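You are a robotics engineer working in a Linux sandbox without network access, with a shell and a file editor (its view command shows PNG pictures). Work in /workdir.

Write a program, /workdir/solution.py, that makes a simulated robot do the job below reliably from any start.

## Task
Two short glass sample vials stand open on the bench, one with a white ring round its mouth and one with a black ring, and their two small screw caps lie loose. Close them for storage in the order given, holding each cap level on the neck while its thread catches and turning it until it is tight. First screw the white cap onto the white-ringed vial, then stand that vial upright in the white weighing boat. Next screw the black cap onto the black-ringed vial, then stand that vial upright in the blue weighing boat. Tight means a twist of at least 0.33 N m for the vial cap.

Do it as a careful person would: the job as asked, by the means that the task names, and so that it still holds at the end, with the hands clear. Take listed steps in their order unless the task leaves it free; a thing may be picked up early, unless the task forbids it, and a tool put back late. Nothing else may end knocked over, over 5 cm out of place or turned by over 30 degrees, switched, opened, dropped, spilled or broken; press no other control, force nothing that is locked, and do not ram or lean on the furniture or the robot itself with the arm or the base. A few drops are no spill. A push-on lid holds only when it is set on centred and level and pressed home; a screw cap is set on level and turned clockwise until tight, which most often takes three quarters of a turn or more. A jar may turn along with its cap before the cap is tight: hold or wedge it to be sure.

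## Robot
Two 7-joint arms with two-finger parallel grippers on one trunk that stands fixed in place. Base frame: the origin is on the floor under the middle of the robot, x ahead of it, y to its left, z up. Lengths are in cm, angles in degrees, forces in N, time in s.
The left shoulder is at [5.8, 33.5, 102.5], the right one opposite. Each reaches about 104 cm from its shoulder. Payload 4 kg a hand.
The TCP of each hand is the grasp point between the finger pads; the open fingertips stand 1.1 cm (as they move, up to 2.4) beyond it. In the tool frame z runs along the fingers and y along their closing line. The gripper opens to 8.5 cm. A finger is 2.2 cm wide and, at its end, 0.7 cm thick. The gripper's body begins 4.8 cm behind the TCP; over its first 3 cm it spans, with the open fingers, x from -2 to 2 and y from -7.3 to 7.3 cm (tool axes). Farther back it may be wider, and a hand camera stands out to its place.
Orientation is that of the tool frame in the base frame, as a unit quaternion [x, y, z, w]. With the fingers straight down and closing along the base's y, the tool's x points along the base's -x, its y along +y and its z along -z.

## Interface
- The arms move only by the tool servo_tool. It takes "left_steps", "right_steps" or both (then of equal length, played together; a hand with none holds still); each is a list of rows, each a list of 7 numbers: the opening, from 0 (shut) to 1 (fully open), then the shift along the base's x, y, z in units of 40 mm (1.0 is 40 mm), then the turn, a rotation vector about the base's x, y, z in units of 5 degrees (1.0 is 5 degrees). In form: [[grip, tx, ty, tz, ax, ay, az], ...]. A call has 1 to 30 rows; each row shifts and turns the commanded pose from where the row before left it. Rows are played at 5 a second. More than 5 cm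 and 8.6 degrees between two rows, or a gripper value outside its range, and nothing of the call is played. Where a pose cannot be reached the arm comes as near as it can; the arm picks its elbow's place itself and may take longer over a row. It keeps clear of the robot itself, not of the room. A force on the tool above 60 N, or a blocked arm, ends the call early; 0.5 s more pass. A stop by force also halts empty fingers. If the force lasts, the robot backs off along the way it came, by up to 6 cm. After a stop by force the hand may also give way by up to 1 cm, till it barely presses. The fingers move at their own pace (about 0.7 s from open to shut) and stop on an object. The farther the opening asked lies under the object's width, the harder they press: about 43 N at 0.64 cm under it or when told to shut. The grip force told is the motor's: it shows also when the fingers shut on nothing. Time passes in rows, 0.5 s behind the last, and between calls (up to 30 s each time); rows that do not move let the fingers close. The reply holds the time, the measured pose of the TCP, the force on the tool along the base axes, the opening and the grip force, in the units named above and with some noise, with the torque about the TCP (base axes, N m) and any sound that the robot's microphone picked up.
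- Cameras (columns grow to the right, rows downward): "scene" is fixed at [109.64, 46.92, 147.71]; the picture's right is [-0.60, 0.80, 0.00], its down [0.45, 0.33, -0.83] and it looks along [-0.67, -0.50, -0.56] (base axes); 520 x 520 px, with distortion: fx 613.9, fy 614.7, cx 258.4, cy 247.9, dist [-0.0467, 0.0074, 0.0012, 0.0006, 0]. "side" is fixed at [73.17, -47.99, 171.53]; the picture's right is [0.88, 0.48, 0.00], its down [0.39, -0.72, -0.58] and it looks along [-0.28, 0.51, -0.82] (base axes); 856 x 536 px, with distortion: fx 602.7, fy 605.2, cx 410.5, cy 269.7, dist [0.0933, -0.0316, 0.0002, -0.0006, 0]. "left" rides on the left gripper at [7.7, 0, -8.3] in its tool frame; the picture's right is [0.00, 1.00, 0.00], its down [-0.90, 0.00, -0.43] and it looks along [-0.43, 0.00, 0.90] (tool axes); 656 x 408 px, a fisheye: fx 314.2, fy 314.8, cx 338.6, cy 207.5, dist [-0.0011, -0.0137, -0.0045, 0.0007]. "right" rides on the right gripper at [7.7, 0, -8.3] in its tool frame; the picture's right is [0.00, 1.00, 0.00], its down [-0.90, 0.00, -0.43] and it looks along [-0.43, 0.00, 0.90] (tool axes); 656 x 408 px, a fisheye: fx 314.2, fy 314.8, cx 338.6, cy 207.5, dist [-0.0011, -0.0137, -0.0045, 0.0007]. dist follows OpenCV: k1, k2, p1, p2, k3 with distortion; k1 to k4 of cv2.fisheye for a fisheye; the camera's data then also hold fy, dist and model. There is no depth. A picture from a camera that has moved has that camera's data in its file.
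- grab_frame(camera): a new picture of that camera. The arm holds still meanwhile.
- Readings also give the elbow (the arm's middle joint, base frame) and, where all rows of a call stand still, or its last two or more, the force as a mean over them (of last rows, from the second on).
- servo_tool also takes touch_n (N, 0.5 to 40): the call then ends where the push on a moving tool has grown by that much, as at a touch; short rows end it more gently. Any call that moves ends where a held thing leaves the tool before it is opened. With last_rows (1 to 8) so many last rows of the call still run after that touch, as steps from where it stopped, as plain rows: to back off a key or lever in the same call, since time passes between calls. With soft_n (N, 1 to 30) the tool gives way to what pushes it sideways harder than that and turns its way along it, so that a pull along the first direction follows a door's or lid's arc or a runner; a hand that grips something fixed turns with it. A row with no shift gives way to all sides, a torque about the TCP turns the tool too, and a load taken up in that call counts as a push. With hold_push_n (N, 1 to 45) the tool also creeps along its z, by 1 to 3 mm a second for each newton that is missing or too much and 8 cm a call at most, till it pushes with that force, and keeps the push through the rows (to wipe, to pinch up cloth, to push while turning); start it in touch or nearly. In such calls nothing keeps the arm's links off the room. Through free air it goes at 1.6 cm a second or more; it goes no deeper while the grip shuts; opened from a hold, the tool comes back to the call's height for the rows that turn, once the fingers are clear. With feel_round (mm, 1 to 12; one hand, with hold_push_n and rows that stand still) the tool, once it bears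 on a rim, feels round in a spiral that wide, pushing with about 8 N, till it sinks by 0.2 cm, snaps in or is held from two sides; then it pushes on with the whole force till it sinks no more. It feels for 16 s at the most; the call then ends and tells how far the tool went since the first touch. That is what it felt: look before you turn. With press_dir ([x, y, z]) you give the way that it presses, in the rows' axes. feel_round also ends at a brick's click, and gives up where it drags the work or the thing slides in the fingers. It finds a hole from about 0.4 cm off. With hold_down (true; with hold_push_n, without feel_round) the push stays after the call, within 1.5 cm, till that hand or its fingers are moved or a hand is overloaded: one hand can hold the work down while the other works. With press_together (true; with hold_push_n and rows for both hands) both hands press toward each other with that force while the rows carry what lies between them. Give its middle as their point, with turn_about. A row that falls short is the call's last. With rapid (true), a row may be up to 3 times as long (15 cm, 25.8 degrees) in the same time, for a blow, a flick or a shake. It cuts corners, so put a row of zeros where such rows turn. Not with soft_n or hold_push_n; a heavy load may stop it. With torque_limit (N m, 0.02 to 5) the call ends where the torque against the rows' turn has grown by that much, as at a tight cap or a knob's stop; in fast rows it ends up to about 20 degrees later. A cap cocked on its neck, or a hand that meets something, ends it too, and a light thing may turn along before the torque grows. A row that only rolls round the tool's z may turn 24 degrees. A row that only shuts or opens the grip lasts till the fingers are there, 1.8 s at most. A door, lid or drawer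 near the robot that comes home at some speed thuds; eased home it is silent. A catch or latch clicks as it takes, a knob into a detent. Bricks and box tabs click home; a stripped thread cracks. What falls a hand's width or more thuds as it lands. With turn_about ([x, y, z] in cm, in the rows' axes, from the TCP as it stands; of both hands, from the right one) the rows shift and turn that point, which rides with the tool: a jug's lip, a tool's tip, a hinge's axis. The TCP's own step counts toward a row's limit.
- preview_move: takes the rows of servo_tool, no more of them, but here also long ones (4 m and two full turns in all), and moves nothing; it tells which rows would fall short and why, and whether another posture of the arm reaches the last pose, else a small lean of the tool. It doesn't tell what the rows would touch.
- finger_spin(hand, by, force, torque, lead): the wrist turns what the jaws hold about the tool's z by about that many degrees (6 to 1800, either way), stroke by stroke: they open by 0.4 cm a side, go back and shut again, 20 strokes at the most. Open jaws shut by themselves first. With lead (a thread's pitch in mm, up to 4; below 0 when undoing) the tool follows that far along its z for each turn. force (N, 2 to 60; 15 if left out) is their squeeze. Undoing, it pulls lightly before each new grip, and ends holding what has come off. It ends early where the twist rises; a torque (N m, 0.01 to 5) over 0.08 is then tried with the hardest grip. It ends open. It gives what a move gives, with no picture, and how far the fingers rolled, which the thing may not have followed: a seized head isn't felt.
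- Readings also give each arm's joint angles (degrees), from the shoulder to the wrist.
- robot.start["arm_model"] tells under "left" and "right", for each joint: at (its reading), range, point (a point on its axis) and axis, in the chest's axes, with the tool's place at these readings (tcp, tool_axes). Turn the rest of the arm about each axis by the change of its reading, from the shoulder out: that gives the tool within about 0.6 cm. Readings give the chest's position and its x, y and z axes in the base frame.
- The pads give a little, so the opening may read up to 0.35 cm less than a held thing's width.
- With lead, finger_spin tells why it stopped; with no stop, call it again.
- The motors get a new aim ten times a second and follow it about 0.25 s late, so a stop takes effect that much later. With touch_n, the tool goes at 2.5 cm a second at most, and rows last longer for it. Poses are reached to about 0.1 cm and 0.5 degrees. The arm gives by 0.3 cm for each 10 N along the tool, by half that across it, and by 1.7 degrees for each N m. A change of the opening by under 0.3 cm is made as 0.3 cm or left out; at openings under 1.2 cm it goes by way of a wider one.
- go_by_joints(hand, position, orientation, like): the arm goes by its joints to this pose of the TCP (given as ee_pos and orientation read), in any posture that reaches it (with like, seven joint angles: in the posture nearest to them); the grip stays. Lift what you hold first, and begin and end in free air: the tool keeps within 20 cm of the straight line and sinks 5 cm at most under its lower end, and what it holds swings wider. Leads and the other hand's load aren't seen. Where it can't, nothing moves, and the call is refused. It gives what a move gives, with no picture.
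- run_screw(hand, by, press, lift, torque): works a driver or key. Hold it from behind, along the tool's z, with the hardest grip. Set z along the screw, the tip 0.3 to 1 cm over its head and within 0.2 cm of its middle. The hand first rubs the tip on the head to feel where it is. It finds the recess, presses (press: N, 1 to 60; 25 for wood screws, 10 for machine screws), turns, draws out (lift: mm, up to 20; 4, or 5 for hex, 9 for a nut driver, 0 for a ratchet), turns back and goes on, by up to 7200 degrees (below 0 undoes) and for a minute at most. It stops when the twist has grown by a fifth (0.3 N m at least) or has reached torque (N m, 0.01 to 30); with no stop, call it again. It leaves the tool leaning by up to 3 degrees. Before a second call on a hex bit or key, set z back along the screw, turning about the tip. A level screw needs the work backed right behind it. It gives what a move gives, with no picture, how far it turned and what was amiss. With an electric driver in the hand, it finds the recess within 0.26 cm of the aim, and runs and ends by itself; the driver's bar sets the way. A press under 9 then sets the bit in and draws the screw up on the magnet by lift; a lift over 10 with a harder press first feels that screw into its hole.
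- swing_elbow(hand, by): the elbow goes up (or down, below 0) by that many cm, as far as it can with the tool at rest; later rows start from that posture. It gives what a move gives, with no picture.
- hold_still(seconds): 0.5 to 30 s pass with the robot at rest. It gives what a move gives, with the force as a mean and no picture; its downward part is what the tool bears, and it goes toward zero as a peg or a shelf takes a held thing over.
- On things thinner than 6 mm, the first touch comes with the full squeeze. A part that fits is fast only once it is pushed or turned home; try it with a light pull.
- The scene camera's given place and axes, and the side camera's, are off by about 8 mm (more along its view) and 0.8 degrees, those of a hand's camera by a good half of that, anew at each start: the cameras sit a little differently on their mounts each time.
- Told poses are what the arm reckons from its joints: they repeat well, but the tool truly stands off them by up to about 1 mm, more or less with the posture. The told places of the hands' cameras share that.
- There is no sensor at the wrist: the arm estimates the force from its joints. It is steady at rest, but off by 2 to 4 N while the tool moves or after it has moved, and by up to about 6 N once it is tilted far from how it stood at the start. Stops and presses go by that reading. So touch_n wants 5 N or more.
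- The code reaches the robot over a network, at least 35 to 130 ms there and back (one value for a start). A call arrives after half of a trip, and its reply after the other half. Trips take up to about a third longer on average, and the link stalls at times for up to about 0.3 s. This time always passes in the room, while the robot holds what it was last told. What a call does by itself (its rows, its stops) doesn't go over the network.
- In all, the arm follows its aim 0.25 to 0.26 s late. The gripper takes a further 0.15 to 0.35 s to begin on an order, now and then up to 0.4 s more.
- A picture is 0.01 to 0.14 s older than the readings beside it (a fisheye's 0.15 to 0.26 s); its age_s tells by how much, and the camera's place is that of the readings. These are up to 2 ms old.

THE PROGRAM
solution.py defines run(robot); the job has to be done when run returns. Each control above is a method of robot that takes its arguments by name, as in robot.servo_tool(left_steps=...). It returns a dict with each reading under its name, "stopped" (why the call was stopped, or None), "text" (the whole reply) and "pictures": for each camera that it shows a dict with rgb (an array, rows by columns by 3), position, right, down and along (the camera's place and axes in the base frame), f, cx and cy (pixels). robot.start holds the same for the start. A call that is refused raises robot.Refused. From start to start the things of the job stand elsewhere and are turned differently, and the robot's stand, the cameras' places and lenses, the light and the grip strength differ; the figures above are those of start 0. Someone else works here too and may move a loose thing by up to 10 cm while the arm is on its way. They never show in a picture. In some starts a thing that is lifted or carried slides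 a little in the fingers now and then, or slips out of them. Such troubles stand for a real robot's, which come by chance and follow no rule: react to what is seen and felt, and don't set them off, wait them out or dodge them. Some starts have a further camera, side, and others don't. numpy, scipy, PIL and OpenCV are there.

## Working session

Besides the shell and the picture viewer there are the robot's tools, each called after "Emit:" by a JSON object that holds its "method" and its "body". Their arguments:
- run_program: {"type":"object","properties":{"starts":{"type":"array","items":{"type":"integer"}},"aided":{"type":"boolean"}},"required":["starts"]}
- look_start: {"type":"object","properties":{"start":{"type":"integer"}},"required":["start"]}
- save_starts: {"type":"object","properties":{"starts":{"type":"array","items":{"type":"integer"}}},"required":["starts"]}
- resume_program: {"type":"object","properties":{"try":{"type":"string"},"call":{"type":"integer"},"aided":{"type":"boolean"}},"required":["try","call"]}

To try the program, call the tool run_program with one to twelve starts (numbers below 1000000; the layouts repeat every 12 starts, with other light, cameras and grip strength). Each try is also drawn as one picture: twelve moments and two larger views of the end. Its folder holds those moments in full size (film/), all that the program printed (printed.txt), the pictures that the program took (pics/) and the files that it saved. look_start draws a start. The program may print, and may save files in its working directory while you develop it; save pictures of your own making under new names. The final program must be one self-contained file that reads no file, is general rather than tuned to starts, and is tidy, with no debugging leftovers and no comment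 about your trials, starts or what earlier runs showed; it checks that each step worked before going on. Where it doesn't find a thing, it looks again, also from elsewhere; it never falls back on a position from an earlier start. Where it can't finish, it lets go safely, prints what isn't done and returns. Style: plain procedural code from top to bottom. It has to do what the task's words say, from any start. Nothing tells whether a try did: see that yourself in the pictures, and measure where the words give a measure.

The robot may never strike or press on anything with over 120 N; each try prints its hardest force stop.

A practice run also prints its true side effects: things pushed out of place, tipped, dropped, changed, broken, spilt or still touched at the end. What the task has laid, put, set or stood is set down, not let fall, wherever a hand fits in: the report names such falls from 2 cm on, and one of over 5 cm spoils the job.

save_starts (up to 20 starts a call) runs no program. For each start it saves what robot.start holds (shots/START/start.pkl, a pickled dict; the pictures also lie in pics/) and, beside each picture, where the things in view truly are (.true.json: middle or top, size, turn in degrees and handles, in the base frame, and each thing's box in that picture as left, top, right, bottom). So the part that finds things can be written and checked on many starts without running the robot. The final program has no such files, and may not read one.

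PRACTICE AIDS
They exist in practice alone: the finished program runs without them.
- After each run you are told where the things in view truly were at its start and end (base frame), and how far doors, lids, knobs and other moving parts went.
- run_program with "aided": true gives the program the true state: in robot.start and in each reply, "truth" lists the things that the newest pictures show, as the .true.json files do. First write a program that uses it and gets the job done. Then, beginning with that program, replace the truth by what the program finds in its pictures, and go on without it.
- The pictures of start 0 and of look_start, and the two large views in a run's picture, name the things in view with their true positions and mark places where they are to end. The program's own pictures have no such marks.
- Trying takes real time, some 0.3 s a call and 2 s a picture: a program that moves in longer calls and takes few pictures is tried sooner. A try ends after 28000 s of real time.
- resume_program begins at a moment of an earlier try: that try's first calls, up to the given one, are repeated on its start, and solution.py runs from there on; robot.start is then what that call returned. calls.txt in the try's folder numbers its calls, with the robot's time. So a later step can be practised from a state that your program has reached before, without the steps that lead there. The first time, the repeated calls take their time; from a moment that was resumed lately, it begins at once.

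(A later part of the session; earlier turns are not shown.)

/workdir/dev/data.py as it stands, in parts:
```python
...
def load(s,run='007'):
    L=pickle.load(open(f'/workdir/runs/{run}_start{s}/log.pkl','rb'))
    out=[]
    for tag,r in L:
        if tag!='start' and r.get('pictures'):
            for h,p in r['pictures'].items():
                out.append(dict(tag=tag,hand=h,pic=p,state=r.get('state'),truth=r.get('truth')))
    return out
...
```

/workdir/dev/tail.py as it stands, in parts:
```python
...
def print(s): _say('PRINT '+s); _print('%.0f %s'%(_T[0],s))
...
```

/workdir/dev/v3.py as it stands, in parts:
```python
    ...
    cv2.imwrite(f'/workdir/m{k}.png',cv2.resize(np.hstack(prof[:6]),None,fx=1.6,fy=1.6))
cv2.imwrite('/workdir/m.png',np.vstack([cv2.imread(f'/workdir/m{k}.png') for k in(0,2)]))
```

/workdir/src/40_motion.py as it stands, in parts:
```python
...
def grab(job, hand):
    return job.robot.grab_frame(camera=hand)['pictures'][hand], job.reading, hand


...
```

```bash
cd /workdir && cat > tq.py <<'E'
import sys,re,glob
for f in sorted(glob.glob(f'/workdir/runs/{int(sys.argv[1]):03d}_start*/trace.txt')):
    on=False
    for l in open(f):
        if '> tighten' in l: on=True; T=[];O=[];F=[];prev=None; continue
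        if on and ('> ' in l or 'PRINT' in l):
            on=False; n=len(T); import numpy as np
            print(f.split('/')[-2][4:],'ff',ff,'ang',6*n,'base %.2f sd %.2f'%(np.median(T[:10]),np.std(T[:30])),' '.join('%.2f'%(t-np.median(T[:10])) for t in T[-9:]),'| o',' '.join('%.2f'%(np.median(O[:10])-t) for t in O[-6:]),'| Fz %.0f %.0f'%(min(F),max(F)))
        if on:
            m=re.search(r'R\((-?\d+),\d+\) w([\d.]+) F\[.*,(.*)\] T(-?[\d.]+).*oT(-?[\d.]+) ff([\d.]+)',l)
            if m:
                a,w,fz,t,o,g=map(float,m.groups())
                if w<2.6 and (prev is None or prev<2.6): T.append(t);O.append(o);F.append(fz); ff=g
                prev=w
E
python3 tq.py 9
```

```text
start12 ff 32.9 ang 300 base 0.08 sd 0.05 0.15 0.26 0.38 0.51 0.49 0.62 0.54 0.56 0.47 | o 0.45 0.52 0.54 0.56 0.51 0.34 | Fz -2 4
start13 ff 31.8 ang 300 base 0.00 sd 0.05 0.27 0.46 0.33 0.49 0.35 0.52 0.53 0.46 0.58 | o 0.48 0.38 0.56 0.59 0.53 0.70 | Fz -2 4
start13 ff 31.9 ang 318 base -0.03 sd 0.05 0.25 0.41 0.34 0.40 0.55 0.63 0.52 0.44 0.50 | o 0.54 0.64 0.67 0.71 0.64 0.53 | Fz -2 4
start14 ff 40.1 ang 294 base -0.08 sd 0.10 0.04 0.21 0.34 0.46 0.59 0.65 0.67 0.49 0.61 | o 0.36 0.42 0.46 0.52 0.52 0.52 | Fz -1 4
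start14 ff 40.0 ang 324 base 0.03 sd 0.07 0.42 0.46 0.57 0.33 0.38 0.38 0.45 0.68 0.44 | o 0.40 0.46 0.23 0.33 0.33 0.23 | Fz -3 2
start15 ff 41.7 ang 276 base -0.08 sd 0.07 -0.06 0.04 0.04 0.02 0.28 0.35 0.45 0.60 0.70 | o 0.07 0.24 0.36 0.49 0.58 0.64 | Fz -1 3
start15 ff 42.2 ang 60 base 0.04 sd 0.05 -0.01 0.02 0.14 0.00 -0.03 -0.07 -0.02 0.01 0.04 | o 0.01 0.01 -0.01 0.01 -0.02 -0.02 | Fz 6 9
start16 ff 38.4 ang 288 base 0.04 sd 0.06 0.10 0.06 0.35 0.52 0.51 0.61 0.55 0.70 0.91 | o 0.53 0.64 0.73 0.82 0.88 0.95 | Fz -2 2
start19 ff 41.3 ang 282 base 0.06 sd 0.08 0.05 0.12 0.10 0.11 0.26 0.49 0.51 0.41 0.73 | o 0.14 0.24 0.32 0.42 0.55 0.77 | Fz -1 5
start19 ff 41.5 ang 276 base 0.12 sd 0.09 -0.10 -0.10 0.04 0.14 0.18 0.26 0.30 0.22 0.73 | o -0.17 -0.10 -0.04 0.03 0.04 0.67 | Fz -0 5
start20 ff 32.7 ang 60 base 0.13 sd 0.05 -0.07 0.01 -0.01 0.02 0.11 -0.02 -0.01 -0.07 0.08 | o 0.04 -0.04 0.02 0.04 0.07 -0.15 | Fz 7 9
start21 ff 37.9 ang 294 base -0.06 sd 0.05 0.12 0.30 0.41 0.46 0.45 0.41 0.36 0.47 0.56 | o 0.61 0.53 0.51 0.62 0.69 0.72 | Fz -1 5
start22 ff 38.7 ang 306 base 0.03 sd 0.04 0.30 0.30 0.34 0.42 0.44 0.50 0.60 0.52 0.56 | o 0.57 0.64 0.66 0.69 0.73 0.72 | Fz -2 3
start23 ff 33.2 ang 288 base 0.18 sd 0.06 0.01 0.12 0.23 0.50 0.61 0.56 0.56 0.53 0.56 | o -0.02 0.11 -0.04 -0.01 0.03 0.08 | Fz -1 4
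start23 ff 33.3 ang 324 base 0.02 sd 0.06 0.26 0.36 0.34 0.58 0.53 0.57 0.62 0.53 0.41 | o 0.51 0.52 0.57 0.54 0.42 0.34 | Fz -1 4
```

```bash
cd /workdir && python3 tr.py 9 12 185 247 s | tail -32; echo; python3 tr.py 9 17 95 108 s; echo; python3 tr.py 9 18 28 45 s;  echo; python3 tr.py 9 22 290 299 s; echo; python3 tr.py 9 21 375 402 
```

```text
 192.0 locate(white boat) = ([76.48, 10.74],0.312)
 192.0 locate(blue boat) = ([60.34, 2.28],0.284)
 192.0 locate(white closed) = ([63.49, 26.49],0.332)
 192.0 locate(black vial) = ([56.74, -28.74],0.243)
 192.0 locate(black cap) = ([66.94, -17.97],0.290)
 192.0 > carry(white closed,[76.48, 10.74],white boat)
 192.0 best_carry(white closed,[76.48, 10.74]) = (1.762,(left,15,-6.460,-17.528))
 192.0 > grasp(left,white closed,-6.460,15)
 198.3 #123 pic left boat[60.3,2.4,87.0] boat[76.6,10.6,87.0] cap[63.5,26.4,91.7] cap[67.0,-18.0,86.6] vial[56.7,-28.8,89.0] vial[63.5,26.4,89.0]
 198.3 locate(white closed,[63.49, 26.49],1.500) = ([63.49, 26.46],0.279)
 199.5 locate(white closed,[63.49, 26.46],1.500) = ([64.48, 26.19],0.133)
 207.6 #130 pic left vial[75.6,11.0,91.8]
 207.6 locate(white boat,[76.48, 10.74],1.500) = ([76.6, 10.62],0.281)
 207.6 > set_down(left,[76.6, 10.62],R(-18,15))
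 212.2 #133 servo{'touch_n': 6} l [76.43,10.73,91.27] R(-18,15) w2.67 F[0.9,-0.7,0.7] T0.04 oT-0.06 !! stopped in row 8 (left hand): touch
 219.0 > survey()
 226.7 #140 pic left cap[75.8,10.9,92.1] cap[85.0,70.8,92.0] vial[75.8,10.9,89.4] vial[85.0,70.8,89.3]
 238.1 locate(white boat) = ([76.48, 10.62],0.285)
 238.1 locate(blue boat) = ([60.52, 2.4],0.299)
 238.1 locate(white closed) = ([56.68, 3.66],0.143)
 238.1 locate(black vial) = ([56.77, -28.71],0.234)
 238.1 locate(black cap) = ([66.97, -18.03],0.278)
 238.1 > carry(white closed,[76.48, 10.62],white boat)
 238.1 best_carry(white closed,[76.48, 10.62]) = (2.774,(left,15,-30.068,-17.617))
 238.1 > grasp(left,white closed,-30.068,15)
 245.7 locate(white closed,[56.68, 3.66],1.500) = ([55.06, 2.49],0.135)
 245.7 PRINT Setback: the white closed has been moved.
 245.7 > clear_hands()

 95.7 #46 pic left boat[57.0,9.7,87.0] boat[69.0,-6.0,87.0] cap[67.0,-18.0,86.6] cap[67.0,18.0,86.6] vial[56.0,-2.4,89.0] vial[68.3,24.0,89.0]
 95.7 locate(white cap,[66.9, 17.97],1.500) = ([66.87, 17.91],0.358)
 101.0 #49 servo{'touch_n': 6} l [66.85,17.95,88.23] R(46,0) w3.78 F[-0.6,1.3,2.3] T0.12 oT-0.13 !! stopped in row 10 (left hand): touch
 102.0 locate(white cap,[66.87, 17.91],1.500) = ([66.9, 17.91],0.305)
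 107.3 #55 pic left cap[68.4,24.3,93.9]
 107.3 locate(white vial,[68.34, 24.18],1.500) = ([68.31, 24.15],0.089)
 107.3 locate(white vial,[68.34, 24.18],11.000) = ([68.31, 24.15],0.089)
 107.3 PRINT Setback: the white vial is not where it was seen.
 107.3 > clear_hands()

 30.0 locate(blue boat,(72,0),(26,48)) = ([62.28, -6.72],0.133)
 30.0 locate(white boat,(72,0),(26,48)) = ([72.96, -1.8],0.119)
 30.0 bench_height({blue boat:[62.28, -6.72],white boat:[72.96, -1.8]},88.000) = 85.885
 30.0 front_edge(85.885) = 57.800
 30.0 locate(blue boat,(72,0),(26,48)) = ([62.22, -6.6],0.290)
 30.0 locate(white boat,(72,0),(26,48)) = ([73.74, -1.56],0.375)
 30.0 bench_height({blue boat:[62.22, -6.6],white boat:[73.74, -1.56]},85.885) = 85.733
 30.0 front_edge(85.733) = 57.800
 30.0 locate(white boat) = ([73.78, -1.56],0.384)
 30.0 locate(blue boat) = ([62.26, -6.6],0.287)
 30.0 locate(white vial) = ([76.66, 9.57],0.289)
 30.0 locate(black vial) = ([59.47, -14.94],0.216)
 30.0 locate(white cap) = ([71.89, 13.05],0.395)
 30.0 locate(black cap) = ([71.74, -22.92],0.323)
 30.0 bench_height({white boat:[73.78, -1.56],blue boat:[62.26, -6.6],white vial:[76.66, 9.57],black vial:[59.47, -14.94],white cap:[71.89, 13.05],black cap:[71.74, -22.92]},85.733) = 86.011
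 30.0 plan_capping(white) = (left,[68.8, 18.0],39.080)
 30.0 > carry(white vial,[68.8, 18.0])
 30.0 best_carry(white vial,[68.8, 18.0]) = (0.750,(left,15,-18.345,-13.434))
 30.0 > grasp(left,white vial,-18.345,15)
 43.2 #16 pic left boat[62.4,-6.7,87.0] boat[74.0,-1.6,87.0] cap[72.0,-23.0,86.6] cap[72.0,13.0,86.6] vial[59.7,-14.9,89.0] vial[76.8,9.5,89.0]
 43.2 locate(white vial,[76.66, 9.57],1.500) = ([76.75, 9.6],0.188)
 44.5 locate(white vial,[76.75, 9.6],1.500) = ([76.84, 9.48],0.078)
 44.5 locate(white vial,[76.75, 9.6],11.000) = ([68.32, -1.2],0.102)
 44.5 PRINT Setback: the white vial is not where it was seen.
 44.5 > clear_hands()

 291.6 #169 pic left boat[70.6,7.6,87.0] boat[73.5,-1.8,87.0] cap[66.0,-23.7,94.0] cap[70.8,7.6,92.1] vial[65.9,-23.8,89.0] vial[70.8,7.6,89.4]
 291.6 locate(black vial,[65.86, -23.73],1.500) = ([65.62, -23.49],0.147)
 293.0 locate(black vial,[65.62, -23.49],1.500) = ([65.59, -23.49],0.156)
 297.9 > seat_cap(right,black,R(-13,0))
 297.9 locate(black vial,[65.59, -23.49],1.500) = ([66.19, -22.56],0.073)
 297.9 locate(black vial,[65.59, -23.49],11.000) = ([68.56, -24.72],0.056)
 297.9 PRINT Setback: the black vial is not where it was seen.
 297.9 > clear_hands()

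 380.9 #216 go_by l [81.54,8.3,102.49] R(-18,30) w8.53 F[2.0,3.5,0.6] T-0.37 oT-0.04
 382.2 #217 servo l [81.5,8.25,97.16] R(-18,30) w4.83 F[2.6,2.2,-0.2] T-0.29 oT-0.04
 382.2 #218 pic left boat[62.9,-5.1,87.0] boat[84.6,5.8,87.0] cap[72.0,-13.0,86.6] cap[84.8,6.1,92.1] vial[79.3,-15.4,89.0] vial[84.8,6.1,89.4]
 382.2 locate(white closed,[85.84, 6.9],1.500) = ([86.41, 7.08],0.187)
 383.5 #219 servo l [83.97,7.87,93.72] R(-18,30) w4.83 F[3.6,2.3,2.2] T-0.17 oT0.03
 383.5 #220 pic left cap[84.9,6.3,92.1]/2 vial[84.9,6.2,89.4]/2
 383.5 locate(white closed,[86.41, 7.08],1.500) = ([85.03, 6.33],0.155)
 384.4 #221 servo l [83.08,7.04,92.88] R(-18,30) w4.83 F[2.7,2.8,-0.1] T-0.28 oT0.03
 386.5 #222 servo{'touch_n': 6} l [84.54,6.5,90.32] R(-18,30) w4.83 F[2.9,2.2,4.3] T-0.28 oT0.03
 388.3 #223 servo l [84.49,6.42,90.37] R(-18,30) w2.65 F[1.7,1.7,3.0] T-0.14 oT0.03
 389.8 #224 servo l [84.04,6.08,93.04] R(-19,30) w2.65 F[4.1,3.8,0.0] T-0.57 oT0.03
 389.8 #225 pic left boat[84.6,5.4,87.0] vial[84.5,5.9,92.1]
 389.8 locate(white boat,[84.58, 5.94],1.500) = ([85.36, 5.7],0.180)
 389.8 locate(white boat,[84.58, 5.94],11.000) = ([88.96, 1.2],0.171)
 389.8 PRINT Setback: the white boat is not where it was seen.
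 389.8 > clear_hands()
 391.1 #226 servo r [49.97,-41.97,109.47] R(-0,20) w8.53 F[-0.6,-0.6,-0.6] T0.03 oT-0.57
 391.9 #227 go_by r [49.97,-41.97,109.48] R(-0,20) w8.53 F[-0.6,-0.6,-0.6] T0.03 oT-0.56
 393.1 #228 servo l [80.2,6.16,93.04] R(-19,30) w2.65 F[1.0,2.7,-0.6] T-0.24 oT0.1
 393.1 > set_down(left,[80.8, 6.0],R(-19,30))
 394.1 #229 servo l [80.23,6.18,93.0] R(-19,30) w2.65 F[0.9,2.9,0.1] T-0.25 oT0.11
 395.6 #230 servo{'touch_n': 6} l [80.25,6.16,91.04] R(-19,30) w2.65 F[3.0,3.8,1.8] T-0.43 oT0.1
 398.6 #231 servo{'touch_n': 6} l [80.28,6.2,90.21] R(-19,30) w2.65 F[3.2,2.3,2.1] T-0.35 oT0.1 !! stopped in row 12 (left hand): touch
 400.1 #232 servo l [80.29,6.17,90.18] R(-19,30) w4.77 F[3.0,0.5,1.1] T-0.22 oT0.1
```

```bash
cd /workdir && cat > pv.py <<'E'
import sys,pickle,cv2,numpy as np
# pv.py cols scale [crop x0,y0,x1,y1] run:start:call ...
cols=int(sys.argv[1]); sc=float(sys.argv[2]); A=sys.argv[3:]; box=None
if ',' in A[0]: box=list(map(int,A[0].split(','))); A=A[1:]
C={}; ims=[]
for a in A:
    r,s,c=a.split(':'); k=(r,s)
    if k not in C: C.clear(); C[k]=pickle.load(open(f'/workdir/runs/{int(r):03d}_start{s}/log.pkl','rb'))
    im=list(C[k][int(c)-1][2]['pictures'].values())[0]['rgb'][...,::-1]
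    if box: im=im[box[1]:box[3],box[0]:box[2]]
    im=cv2.resize(im,None,fx=sc,fy=sc,interpolation=cv2.INTER_CUBIC); cv2.putText(im,a,(3,14),0,0.5,(0,255,255),1); ims.append(im)
while len(ims)%cols: ims.append(ims[0]*0)
cv2.imwrite('/workdir/m.png',np.vstack([np.hstack(ims[i:i+cols]) for i in range(0,len(ims),cols)]))
E
for s in 12:199 17:107 18:44 22:297; do grep -E "^ *${s#*:}\.[0-9] +#[0-9]+ pic" runs/009_start${s%:*}/trace.txt | cut -c1-30; done; python3 pv.py 4 1.5 180,130,500,400 9:12:123 9:12:125 9:17:55 9:18:18 9:22:169 9:22:175 9:21:220 9:21:225
```

```text
 199.5    #125 pic left vial[6
 107.3    #55 pic left vial[68
  44.5    #18 pic left vial[76
 297.9    #175 pic right vial[
```

View /workdir/m.png

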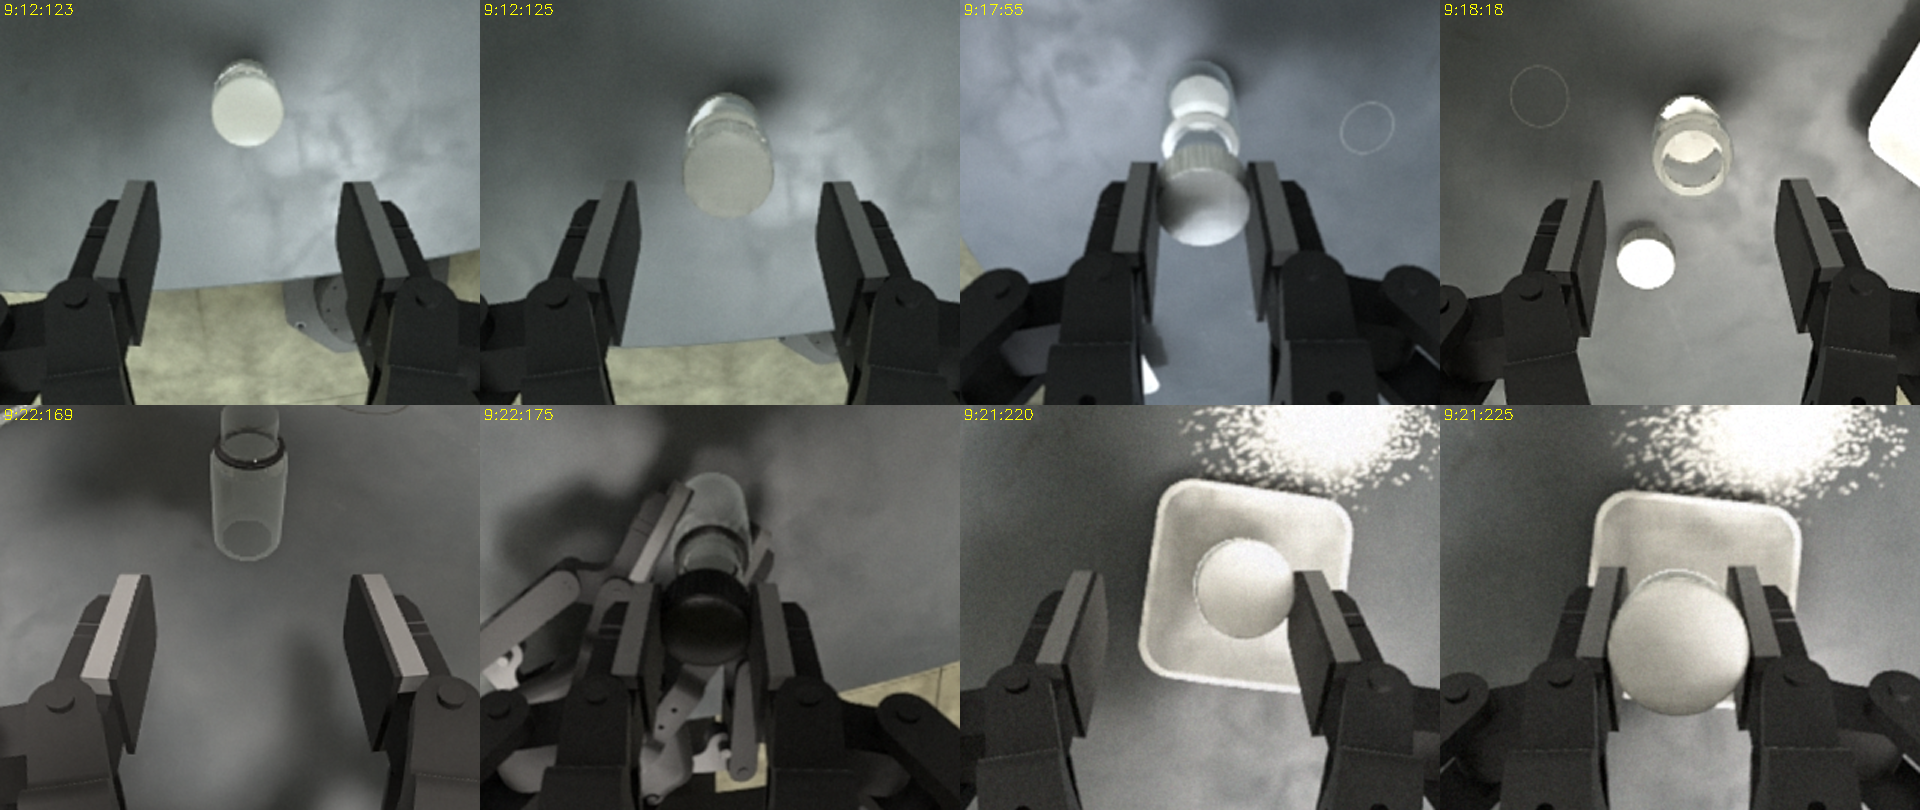

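```bash
cd /workdir && wc -l src/*.py && cat src/10_head.py src/20_hand.py src/30_vision.py
```

```text
   47 src/10_head.py
   23 src/20_hand.py
  142 src/30_vision.py
   51 src/35_find.py
  186 src/40_motion.py
  139 src/50_plan.py
  177 src/60_job.py
  765 total
"""Screw the caps onto two sample vials and stand each vial in its weighing boat.

The hand cameras find the things by their outlines. For each vial one hand holds the glass from the
side while the other sets the cap on from above and turns it tight; then the vial is carried to its
boat. The bench is surveyed after every step, and what is seen decides the next one.
Lengths are in cm and angles in degrees, in the base frame unless the tool frame is named.
"""
import itertools
import math
from types import SimpleNamespace

import cv2
import numpy as np
from scipy.ndimage import map_coordinates, maximum_filter1d
from scipy.optimize import minimize
from scipy.spatial.transform import Rotation

# The robot.
SIDES = {'left': 1, 'right': -1}
OTHER = {'left': 'right', 'right': 'left'}
SHOULDERS = {'left': np.array([6.0, 33.0, 102.5]), 'right': np.array([6.0, -33.0, 102.5])}
HAND_LENGTH = 31.0                  # from the wrist's middle to the TCP
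ARM_REACH = (33.0, 70.5)            # from the shoulder to the wrist's middle
FULL_OPENING = 8.54
PAD_HALF_WIDTH = 1.1
CAMERA_PLACE = np.array([7.7, 0.0, -8.3])
CAMERA_AXES = np.array([[0.0, 1.0, 0.0], [-0.9026, 0.0, -0.4305], [-0.4305, 0.0, 0.9026]])

# The things; heights are counted from a thing's foot.
ORDER = (('white', 'white boat'), ('black', 'blue boat'))
VIAL_RADIUS, VIAL_HEIGHT = 1.35, 6.0
RING_RADII, RING_HEIGHTS = (0.95, 1.2), (4.67, 5.03)
CAP_RADIUS, CAP_HEIGHT = 1.2, 1.2
CLOSED_HEIGHT = 6.3
BOAT_HALF_WIDTH, BOAT_HEIGHT = 3.45, 2.0

# The work.
USUAL_BENCH_HEIGHT = 88.0           # a first guess; the true height is measured
TRAVEL_HEIGHT = 17.0                # of the TCP over the bench
HOLDING_TILT = 70
SEATED_HEIGHT = 5.4                 # of the cap's rim when it rests on the thread's start
THREAD_PITCH = 0.4
STROKE, TURN_STEP = 60, 6

UP = np.array([0.0, 0.0, 1.0])


# ---------------------------------------------------------------- the hand's shape

def tip_length(width):
    """How far the fingertips stand beyond the TCP at this opening."""
    return math.sqrt(5.75 ** 2 - (3.7 - (FULL_OPENING - width) / 2) ** 2) - 3.3


def hand_parts(width):
    """The hand as box-shaped clouds of points in the tool frame; the six finger parts come first."""
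    half, tip = width / 2, tip_length(width)
    fingers = [(-1.1, 1.1, half, half + 1.4, tip - 3.75, tip),
               (-2.0, 2.0, half, half + 3.2, tip - 5.8, tip - 3.75),
               (-2.0, 2.0, 0.0, max(6.2, half + 3.2), -9.5, tip - 5.8)]
    boxes = fingers + [(x0, x1, -y1, -y0, z0, z1) for x0, x1, y0, y1, z0, z1 in fingers]
    boxes += [(-3.75, 3.75, -4.3, 4.3, -15.0, -7.8), (-4.7, 4.7, -4.7, 4.7, -34.0, -15.0),
              (3.5, 10.0, -2.5, 2.5, -12.0, -7.0), (4.0, 8.5, -4.6, 4.6, -20.0, -15.0)]
    parts = []
    for box in boxes:
        ticks = [np.linspace(low, high, 2 + int((high - low) / 2.1)) for low, high in zip(box[::2], box[1::2])]
        parts.append(np.array(list(itertools.product(*ticks))))
    return parts


# ---------------------------------------------------------------- seeing

def to_pixels(picture, points):
    """Pixel positions, through the fisheye, of points given in the camera's axes."""
    off_axis = np.hypot(points[..., 0], points[..., 1]) + 1e-9
    angle = np.arctan2(off_axis, points[..., 2])
    scale = angle * np.polyval([*picture['dist'][::-1], 1.0], angle ** 2) / off_axis
    return np.stack([picture['cx'] + picture['f'] * scale * points[..., 0],
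                     picture['cy'] + picture['fy'] * scale * points[..., 1]], axis=-1)


def log_colours(picture):
    return np.log(picture['rgb'].astype(np.float32) + 12)


def fit_mount(pictures):
    """The camera's true place and axes in the tool frame, from the edges of the fully open pads."""
    grey = cv2.GaussianBlur(np.mean([log_colours(p).mean(axis=2) for p in pictures], axis=0), (0, 0), 1.0)
    slopes = np.gradient(grey)[::-1]
    edges = []
    for y in (-FULL_OPENING / 2, FULL_OPENING / 2):
        edges += [((side * PAD_HALF_WIDTH, y, z), (0, 0, 1), (side, 0, 0))
                  for side in (-1, 1) for z in np.linspace(-2.3, 0.7, 10)]
        edges += [((x, y, tip_length(FULL_OPENING)), (1, 0, 0), (0, 0, 1)) for x in np.linspace(-0.7, 0.7, 10)]
    points, along, outward = np.array(edges).transpose(1, 0, 2)

    def pixels(tool_points, axes=CAMERA_AXES):
        return to_pixels(pictures[0], (tool_points - CAMERA_PLACE) @ axes.T)

    normals = (pixels(points + 0.01 * along) - pixels(points))[:, ::-1] * [1, -1]
    normals *= np.sum((pixels(points + 0.01 * outward) - pixels(points)) * normals, axis=1, keepdims=True)
    normals /= np.linalg.norm(normals, axis=1, keepdims=True)

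    def agreement(uv):
        rise = sum(map_coordinates(slopes[k], [uv[..., 1], uv[..., 0]], order=1) * normals[:, k] for k in (0, 1))
        return np.mean(np.sign(rise) * np.sqrt(np.abs(rise) + 1e-3), axis=-1)

    def turned(x):
        return Rotation.from_rotvec(x[3:], degrees=True).apply(CAMERA_AXES)

    def cost(x):
        return 0.0025 * np.sum(x[3:] ** 2) - agreement(pixels(points - x[:3], turned(x)))

    shifts = np.array(list(itertools.product(np.arange(-1.8, 1.81, 0.1), repeat=3)))
    guess = np.r_[shifts[np.argmax(agreement(pixels(points - shifts[:, None])))], 0, 0, 0]
    simplex = guess + np.vstack([np.zeros(6), np.diag([0.04] * 3 + [0.3] * 3)])
    best = minimize(cost, guess, method='Nelder-Mead', options={'initial_simplex': simplex, 'xatol': 1e-3}).x
    return CAMERA_PLACE + best[:3], turned(best)


def make_view(picture, reading, hand, mount):
    """A picture with its camera's corrected pose, and with the hands and the lens's rim blanked out."""
    tool = np.array([picture['right'], picture['down'], picture['along']]).T @ CAMERA_AXES
    origin = np.array(reading[hand + '_ee_pos']) + tool @ mount[0]
    axes = mount[1] @ tool.T
    rows, columns = np.indices(picture['rgb'].shape[:2])
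    hidden = (np.hypot(columns - picture['cx'], rows - picture['cy']) > 0.98 * picture['f']).astype(np.uint8)
    for name in SIDES:
        parts = hand_parts(reading[name + '_width'])
        for part in parts[:6] if name == hand else parts:
            points = Rotation.from_quat(reading[name + '_orientation']).apply(part) + reading[name + '_ee_pos']
            points = (points - origin) @ axes.T
            if np.sum(points[:, 2] > 1) > 2:
                outline = cv2.convexHull(to_pixels(picture, points[points[:, 2] > 1]).astype(np.int32))
                cv2.fillConvexPoly(hidden, outline, 1)
    colours = cv2.GaussianBlur(log_colours(picture), (0, 0), 0.6)
    colours[cv2.dilate(hidden, np.ones((5, 5), np.uint8)) > 0] = np.nan
    red, green, blue = cv2.split(colours)
    channels = {'white': (2 * red + green) / 3, 'black': -(red + green + blue) / 3, 'blue': blue - red}
    return SimpleNamespace(picture=picture, origin=origin, axes=axes, channels=channels)


def flatten(view, colour, grid, level):
    """How strongly the view shows that colour at a grid of places on a level plane."""
    points = np.dstack([grid, np.full(grid.shape[:2], level)])
    uv = to_pixels(view.picture, (points - view.origin) @ view.axes.T).astype(np.float32)
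    return cv2.remap(view.channels[colour], uv, None, cv2.INTER_LINEAR, borderValue=np.nan)


def make_grid(centre, half_size, step):
    xs, ys = (c + step * np.arange(-round(h / step), round(h / step) + 1)
              for c, h in zip(centre, np.broadcast_to(half_size, 2)))
    return np.dstack(np.meshgrid(xs, ys)).astype(np.float32)


def circle(radius, sign, near, far):
    """Edge points of a round outline: offset, the way the colour grows, height if near and if far."""
    ways = [np.array([math.cos(a), math.sin(a)]) for a in np.arange(16) * math.pi / 8]
    return [(radius * way, -sign * way, near, far) for way in ways]


def square(yaw):
    ways = [np.array([math.cos(a), math.sin(a)]) for a in math.radians(yaw) + np.arange(4) * math.pi / 2]
    return [(BOAT_HALF_WIDTH * way + along * way[::-1] * [1, -1], -way, BOAT_HEIGHT, BOAT_HEIGHT)
            for way in ways for along in (-2.1, -0.7, 0.7, 2.1)]


def outlines(name):
    """The outlines that a thing may show, as lists of edge points."""
    colour, kind = name.split()
    if kind == 'boat':
        return [square(yaw) for yaw in range(0, 90, 10)]
    if kind == 'vial':
        (inner, outer), (low, high) = RING_RADII, RING_HEIGHTS
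        edges = circle(outer, 1, low, high) + circle(inner, -1, high, low)
        return [edges]
    top, bottom = (CAP_HEIGHT, 0.0) if kind == 'cap' else (CLOSED_HEIGHT, RING_HEIGHTS[0])
    if colour == 'white':
        return [circle(CAP_RADIUS, 1, top, top)]
    return [circle(CAP_RADIUS, 1, bottom, top) + circle(CAP_RADIUS - 0.05, -1, top, None)]


def match(view, name, grid, foot):
    """For each place of the grid: how well the view shows that thing there, and how much of it it sees."""
    step = float(grid[0, 1, 0] - grid[0, 0, 0])
    shapes = outlines(name)
    level = shapes[0][0][3]
    margin = round((5.0 if 'boat' in name else 3.0) / step)
    wide = make_grid(grid.mean(axis=(0, 1)), (np.array(grid.shape[1::-1]) // 2 + margin) * step, step)
    image = cv2.GaussianBlur(flatten(view, name.split()[0], wide, foot + level), (5, 5), 0.8)
    drop = view.origin[2] - foot - level
    pixel = max(drop / view.picture['f'], step)
    slope = np.dstack(np.gradient(image, step / pixel)[::-1])
    parallax = ((grid - view.origin[:2]) / drop).astype(np.float32)
    cells = (grid - wide[0, 0]) / step
    scores, shares = [], []
    for edges in shapes:
        total, seen, count = 0.0, 0.0, 0.0
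        for offset, way, near, far in edges:
            is_far = parallax @ offset.astype(np.float32) > 0
            wanted = ~is_far if far is None else 1.0
            rise = np.where(is_far, np.float32((far or near) - level), np.float32(near - level))
            where = cells + (offset.astype(np.float32) + rise[..., None] * parallax) / step
            edge = cv2.remap(slope, where, None, cv2.INTER_LINEAR, borderValue=(np.nan,) * 2) @ way.astype(np.float32)
            visible = np.isfinite(edge) * wanted
            total = total + np.nan_to_num(edge / np.sqrt(np.abs(edge) + 0.01)) * wanted
            seen, count = seen + visible, count + wanted
        scores.append(total / np.maximum(seen, 0.6 * count))
        shares.append(seen / count)
    return np.max(scores, axis=0), np.mean(shares, axis=0)
```

```bash
cd /workdir && cat src/35_find.py src/40_motion.py
```

```text
def locate(views, name, centre, half_size, foot, avoid=()):
    """The place within a window where the views together best show a thing, and how well they do."""
    coarse = 0.3 if 'boat' in name else 0.15
    for step, half in ((coarse, half_size), (coarse / 5, 2 * coarse)):
        grid = make_grid(centre, half, step)
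        total, weights = 0.0, 0.0
        for view in views:
            score, share = match(view, name, grid, foot)
            slant = np.linalg.norm(grid - view.origin[:2], axis=2) / (view.origin[2] - foot)
            weight = share * np.exp(-slant ** 2) if len(views) > 1 else 6.0
            total, weights = total + weight * score, weights + weight
        score = total / (weights + 0.3)
        for place in avoid:
            score[np.linalg.norm(grid - place, axis=2) < 2.0] *= 0.3
        best = np.unravel_index(np.argmax(score), score.shape)
        centre = grid[best].astype(float)
    return centre, float(score[best])


def bench_height(views, places, guess):
    """The height of the bench at which the single views agree on where these things are."""
    shifts, slants = [], []
    for name, place in places.items():
        level = guess + outlines(name)[0][0][3]
        seen = [(view, *locate([view], name, place, 4.0, guess)) for view in views
                if np.linalg.norm(view.origin[:2] - place) < 1.1 * (view.origin[2] - level)]
        seen = [(found, (found - view.origin[:2]) / (view.origin[2] - level))
                for view, found, score in seen if score > least_score(name)]
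        if len(seen) > 1:
            shift, slant = (np.array(seen) - np.mean(seen, axis=0)).transpose(1, 0, 2)
            shifts += list(shift.ravel())
            slants += list(slant.ravel())
    return guess + np.dot(shifts, slants) / (np.dot(slants, slants) + 1e-3)


def front_edge(views, bench):
    """The x of the bench's front edge, where its colour gives way to the floor's."""
    grid = make_grid((60.0, 0.0), (18.0, 45.0), 0.2)
    change = 0.0
    for colour, weight in (('blue', 1.0), ('black', 0.3)):
        strips = np.vstack([flatten(view, colour, grid, bench)[np.abs(grid[:, 0, 1] - view.origin[1]) < 25]
                            for view in views])
        steps = np.ma.masked_invalid(strips[:, 4:] - strips[:, :-4])
        change = change + weight * np.abs(np.ma.median(steps, axis=0).filled(0)) * (steps.count(axis=0) > 200)
    return float(grid[0, 2 + np.argmax(np.convolve(change, np.ones(3), 'same')), 0])


def least_score(name):
    return {'vial': 0.09, 'cap': 0.14, 'closed': 0.1, 'boat': 0.2}[name.split()[1]]


# ---------------------------------------------------------------- moving

class Setback(Exception):
    """A step did not work; the hands are cleared and the bench is surveyed again."""


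def lean(azimuth, tilt):
    """The tool pointing down and tilted toward an azimuth, its camera on that side, its closing line level."""
    return Rotation.from_euler('xyz', [180, -tilt, azimuth], degrees=True)


def heading(hand, place):
    way = np.asarray(place)[:2] - SHOULDERS[hand][:2]
    return math.degrees(math.atan2(way[1], way[0]))


def wrist_bend(hand, position, rotation, spare=0.0):
    """How far the tool points below the forearm's line with the elbow up; NaN if out of reach."""
    along = rotation.apply(UP)
    wrist = position - HAND_LENGTH * along - SHOULDERS[hand]
    span, out = np.linalg.norm(wrist), np.linalg.norm(wrist[:2])
    if not ARM_REACH[0] + spare < span < ARM_REACH[1] - spare:
        return math.nan
    forearm = math.atan2(wrist[2], out) - math.acos((31.4 ** 2 + span ** 2 - 42.1 ** 2) / (2 * 31.4 * span))
    return math.degrees(forearm - math.atan2(along[2], along[:2] @ wrist[:2] / out))


def pose(job, hand):
    return np.array(job.reading[hand + '_ee_pos']), Rotation.from_quat(job.reading[hand + '_orientation'])


def play(job, paths, step=2.5, rest=1, **options):
    """Lead hands through lists of poses, in rows of at most a step, then rest for some rows. True if stopped."""
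    rows = {}
    for hand, path in paths.items():
        rows[hand] = []
        for (start, was), (goal, turned) in zip([job.aim[hand]] + path, path):
            shift, turn = goal - start, (turned * was.inv()).as_rotvec(degrees=True)
            count = max(1, math.ceil(np.linalg.norm(shift) / step), math.ceil(np.linalg.norm(turn) / 7))
            rows[hand] += [[*(shift / count / 4).tolist(), *(turn / count / 5).tolist()]] * count
    length = max(map(len, rows.values())) + rest
    rows = {hand: [[job.opening[hand] / FULL_OPENING, *motion] for motion in (motions + [[0] * 6] * length)[:length]]
            for hand, motions in rows.items()}
    for first in range(0, length, 30):
        job.reading = job.robot.servo_tool(**{hand + '_steps': rows[hand][first:first + 30] for hand in rows},
                                           **options)
        if job.reading['stopped']:
            break
    for hand, path in paths.items():
        if job.reading['stopped']:
            job.aim[hand] = pose(job, hand)
        elif path:
            job.aim[hand] = path[-1]
        name = job.held[hand]
        if name and (job.reading[hand + '_width'] < 1.0 or 'left the' in str(job.reading['stopped'])):
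            job.held[hand] = None
            raise Setback(f'the {name} slipped out of the fingers')
    return bool(job.reading['stopped'])


def move(job, hand, path, **options):
    """Lead a hand through a list of poses and check that it got to the last."""
    if play(job, {hand: path}, **options):
        raise Setback(f'the {hand} hand was stopped: {job.reading["stopped"]}')
    if np.linalg.norm(pose(job, hand)[0] - path[-1][0]) > 1.0:
        job.aim[hand] = pose(job, hand)
        raise Setback(f'the {hand} hand cannot reach its place')


def touch(job, hand, goal, step=0.15):
    """Move slowly toward a position until something is felt. Tells whether it was."""
    start, rotation = job.aim[hand]
    felt = play(job, {hand: [(goal, rotation)]}, step=step, touch_n=6)
    if felt:
        way = goal - start
        job.aim[hand] = (start + way * (way @ (pose(job, hand)[0] - start)) / (way @ way), rotation)
    return felt


def set_fingers(job, hand, opening):
    job.opening[hand] = opening
    play(job, {hand: []}, rest=3)
    return job.reading[hand + '_width']


def travel(job, hand, position, azimuth, tilt):
    """Take an empty hand through free air to a pose, into the posture with the elbow up."""
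    rotation = lean(azimuth, tilt)
    way = heading(hand, position - HAND_LENGTH * rotation.apply(UP))
    bend = np.nan_to_num(wrist_bend(hand, position, rotation))
    like = [-SIDES[hand] * way, 35, 0, 85, 0, bend, -SIDES[hand] * (azimuth - way)]
    try:
        job.reading = job.robot.go_by_joints(hand=hand, position=position.tolist(),
                                             orientation=rotation.as_quat().tolist(), like=[float(q) for q in like])
        job.aim[hand] = (position, rotation)
    except job.robot.Refused:
        move(job, hand, [(position, rotation)])
    if np.linalg.norm(pose(job, hand)[0] - position) > 1.0:
        job.aim[hand] = pose(job, hand)
        raise Setback(f'the {hand} hand did not get through')


def withdraw(job, hand):
    """Draw an open hand back along its fingers and up, and take it to its own side."""
    position, rotation = job.aim[hand]
    if position[2] < job.bench + TRAVEL_HEIGHT - 2:
        back = position - 7 * rotation.apply(UP)
        move(job, hand, [(back, rotation), (raised(job, hand, back, rotation), rotation)])
    travel(job, hand, np.array([50.0, 42.0 * SIDES[hand], job.bench + 24]), 0, 20)


def raised(job, hand, position, rotation):
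    """The position at travelling height over a given one, drawn in as far as the arm's reach demands."""
    position = np.array([*position[:2], max(position[2], job.bench + TRAVEL_HEIGHT)])
    inward = (SHOULDERS[hand] - position) * [1, 1, 0] / 70
    while np.linalg.norm(position - HAND_LENGTH * rotation.apply(UP) - SHOULDERS[hand]) > ARM_REACH[1]:
        position = position + inward
    return position


# ---------------------------------------------------------------- looking about

def grab(job, hand):
    return job.robot.grab_frame(camera=hand)['pictures'][hand], job.reading, hand


def survey_views(job, x):
    """Sweep both hands along the bench, calibrate their cameras and return what these saw."""
    shots = []
    for ys in ((40, -8), (24, -24), (8, -40)):
        goals = {hand: np.array([x, y, job.bench + 19]) for hand, y in zip(SIDES, ys)}
        job.opening = dict.fromkeys(SIDES, FULL_OPENING)
        for hand in () if shots else SIDES:
            travel(job, hand, goals[hand], 0, 30)
        play(job, {hand: [(goals[hand], lean(0, 30))] for hand in SIDES}, step=3.5, rest=2)
        shots += [grab(job, hand) for hand in SIDES]
    for hand in SIDES:
        job.pad_pictures[hand] += [picture for picture, _, camera in shots if camera == hand]
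        job.mount[hand] = fit_mount(job.pad_pictures[hand])
        withdraw(job, hand)
    return [make_view(*shot, job.mount[shot[2]]) for shot in shots]


def survey(job):
    """Find the boats, the vials and the loose caps, looking from a second line if one is missing."""
    views = []
    for x in (62.0, 71.0):
        views += survey_views(job, x)
        for _ in range(2 if job.edge is None else 0):
            marks = {name: locate(views, name, (72, 0), (26, 48), job.bench)[0] for name in ('blue boat', 'white boat')}
            job.bench = bench_height(views, marks, job.bench)
            job.edge = front_edge(views, job.bench)
        job.places = {}
        names = [boat for _, boat in ORDER] + [vial_name(job, colour) for colour, _ in ORDER]
        names += [colour + ' cap' for colour, _ in ORDER if colour not in job.closed]
        for name in names:
            avoid = [place for other, place in job.places.items() if 'boat' not in other] + job.doubted.get(name, [])
            place, score = locate(views, name, (job.edge + 17, 0), (17, 46), job.bench, avoid)
            if score > least_score(name):
                job.places[name] = place
        if len(job.places) == len(names):
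            if not job.measured:
                job.bench, job.measured = bench_height(views, job.places, job.bench), True
            return


def vial_name(job, colour):
    return colour + (' closed' if colour in job.closed else ' vial')


def look(job, hand, name):
    """Refresh a thing's place with a hand's camera and return it. It must be near where it was thought to be."""
    views = [make_view(*grab(job, hand), job.mount[hand])]
    expected = job.places.pop(name)
    avoid = [place for other, place in job.places.items() if 'boat' not in other + name]
    for window in (1.5, 11.0):
        place, score = locate(views, name, expected, window, job.bench, avoid)
        if score > least_score(name) * (1 if window < 2 else 1.4):
            job.places[name] = place
            if np.linalg.norm(place - expected) > 1.8:
                raise Setback(f'the {name} has been moved')
            return place
    job.doubted[name] = [expected]
    raise Setback(f'the {name} is not where it was seen')
```

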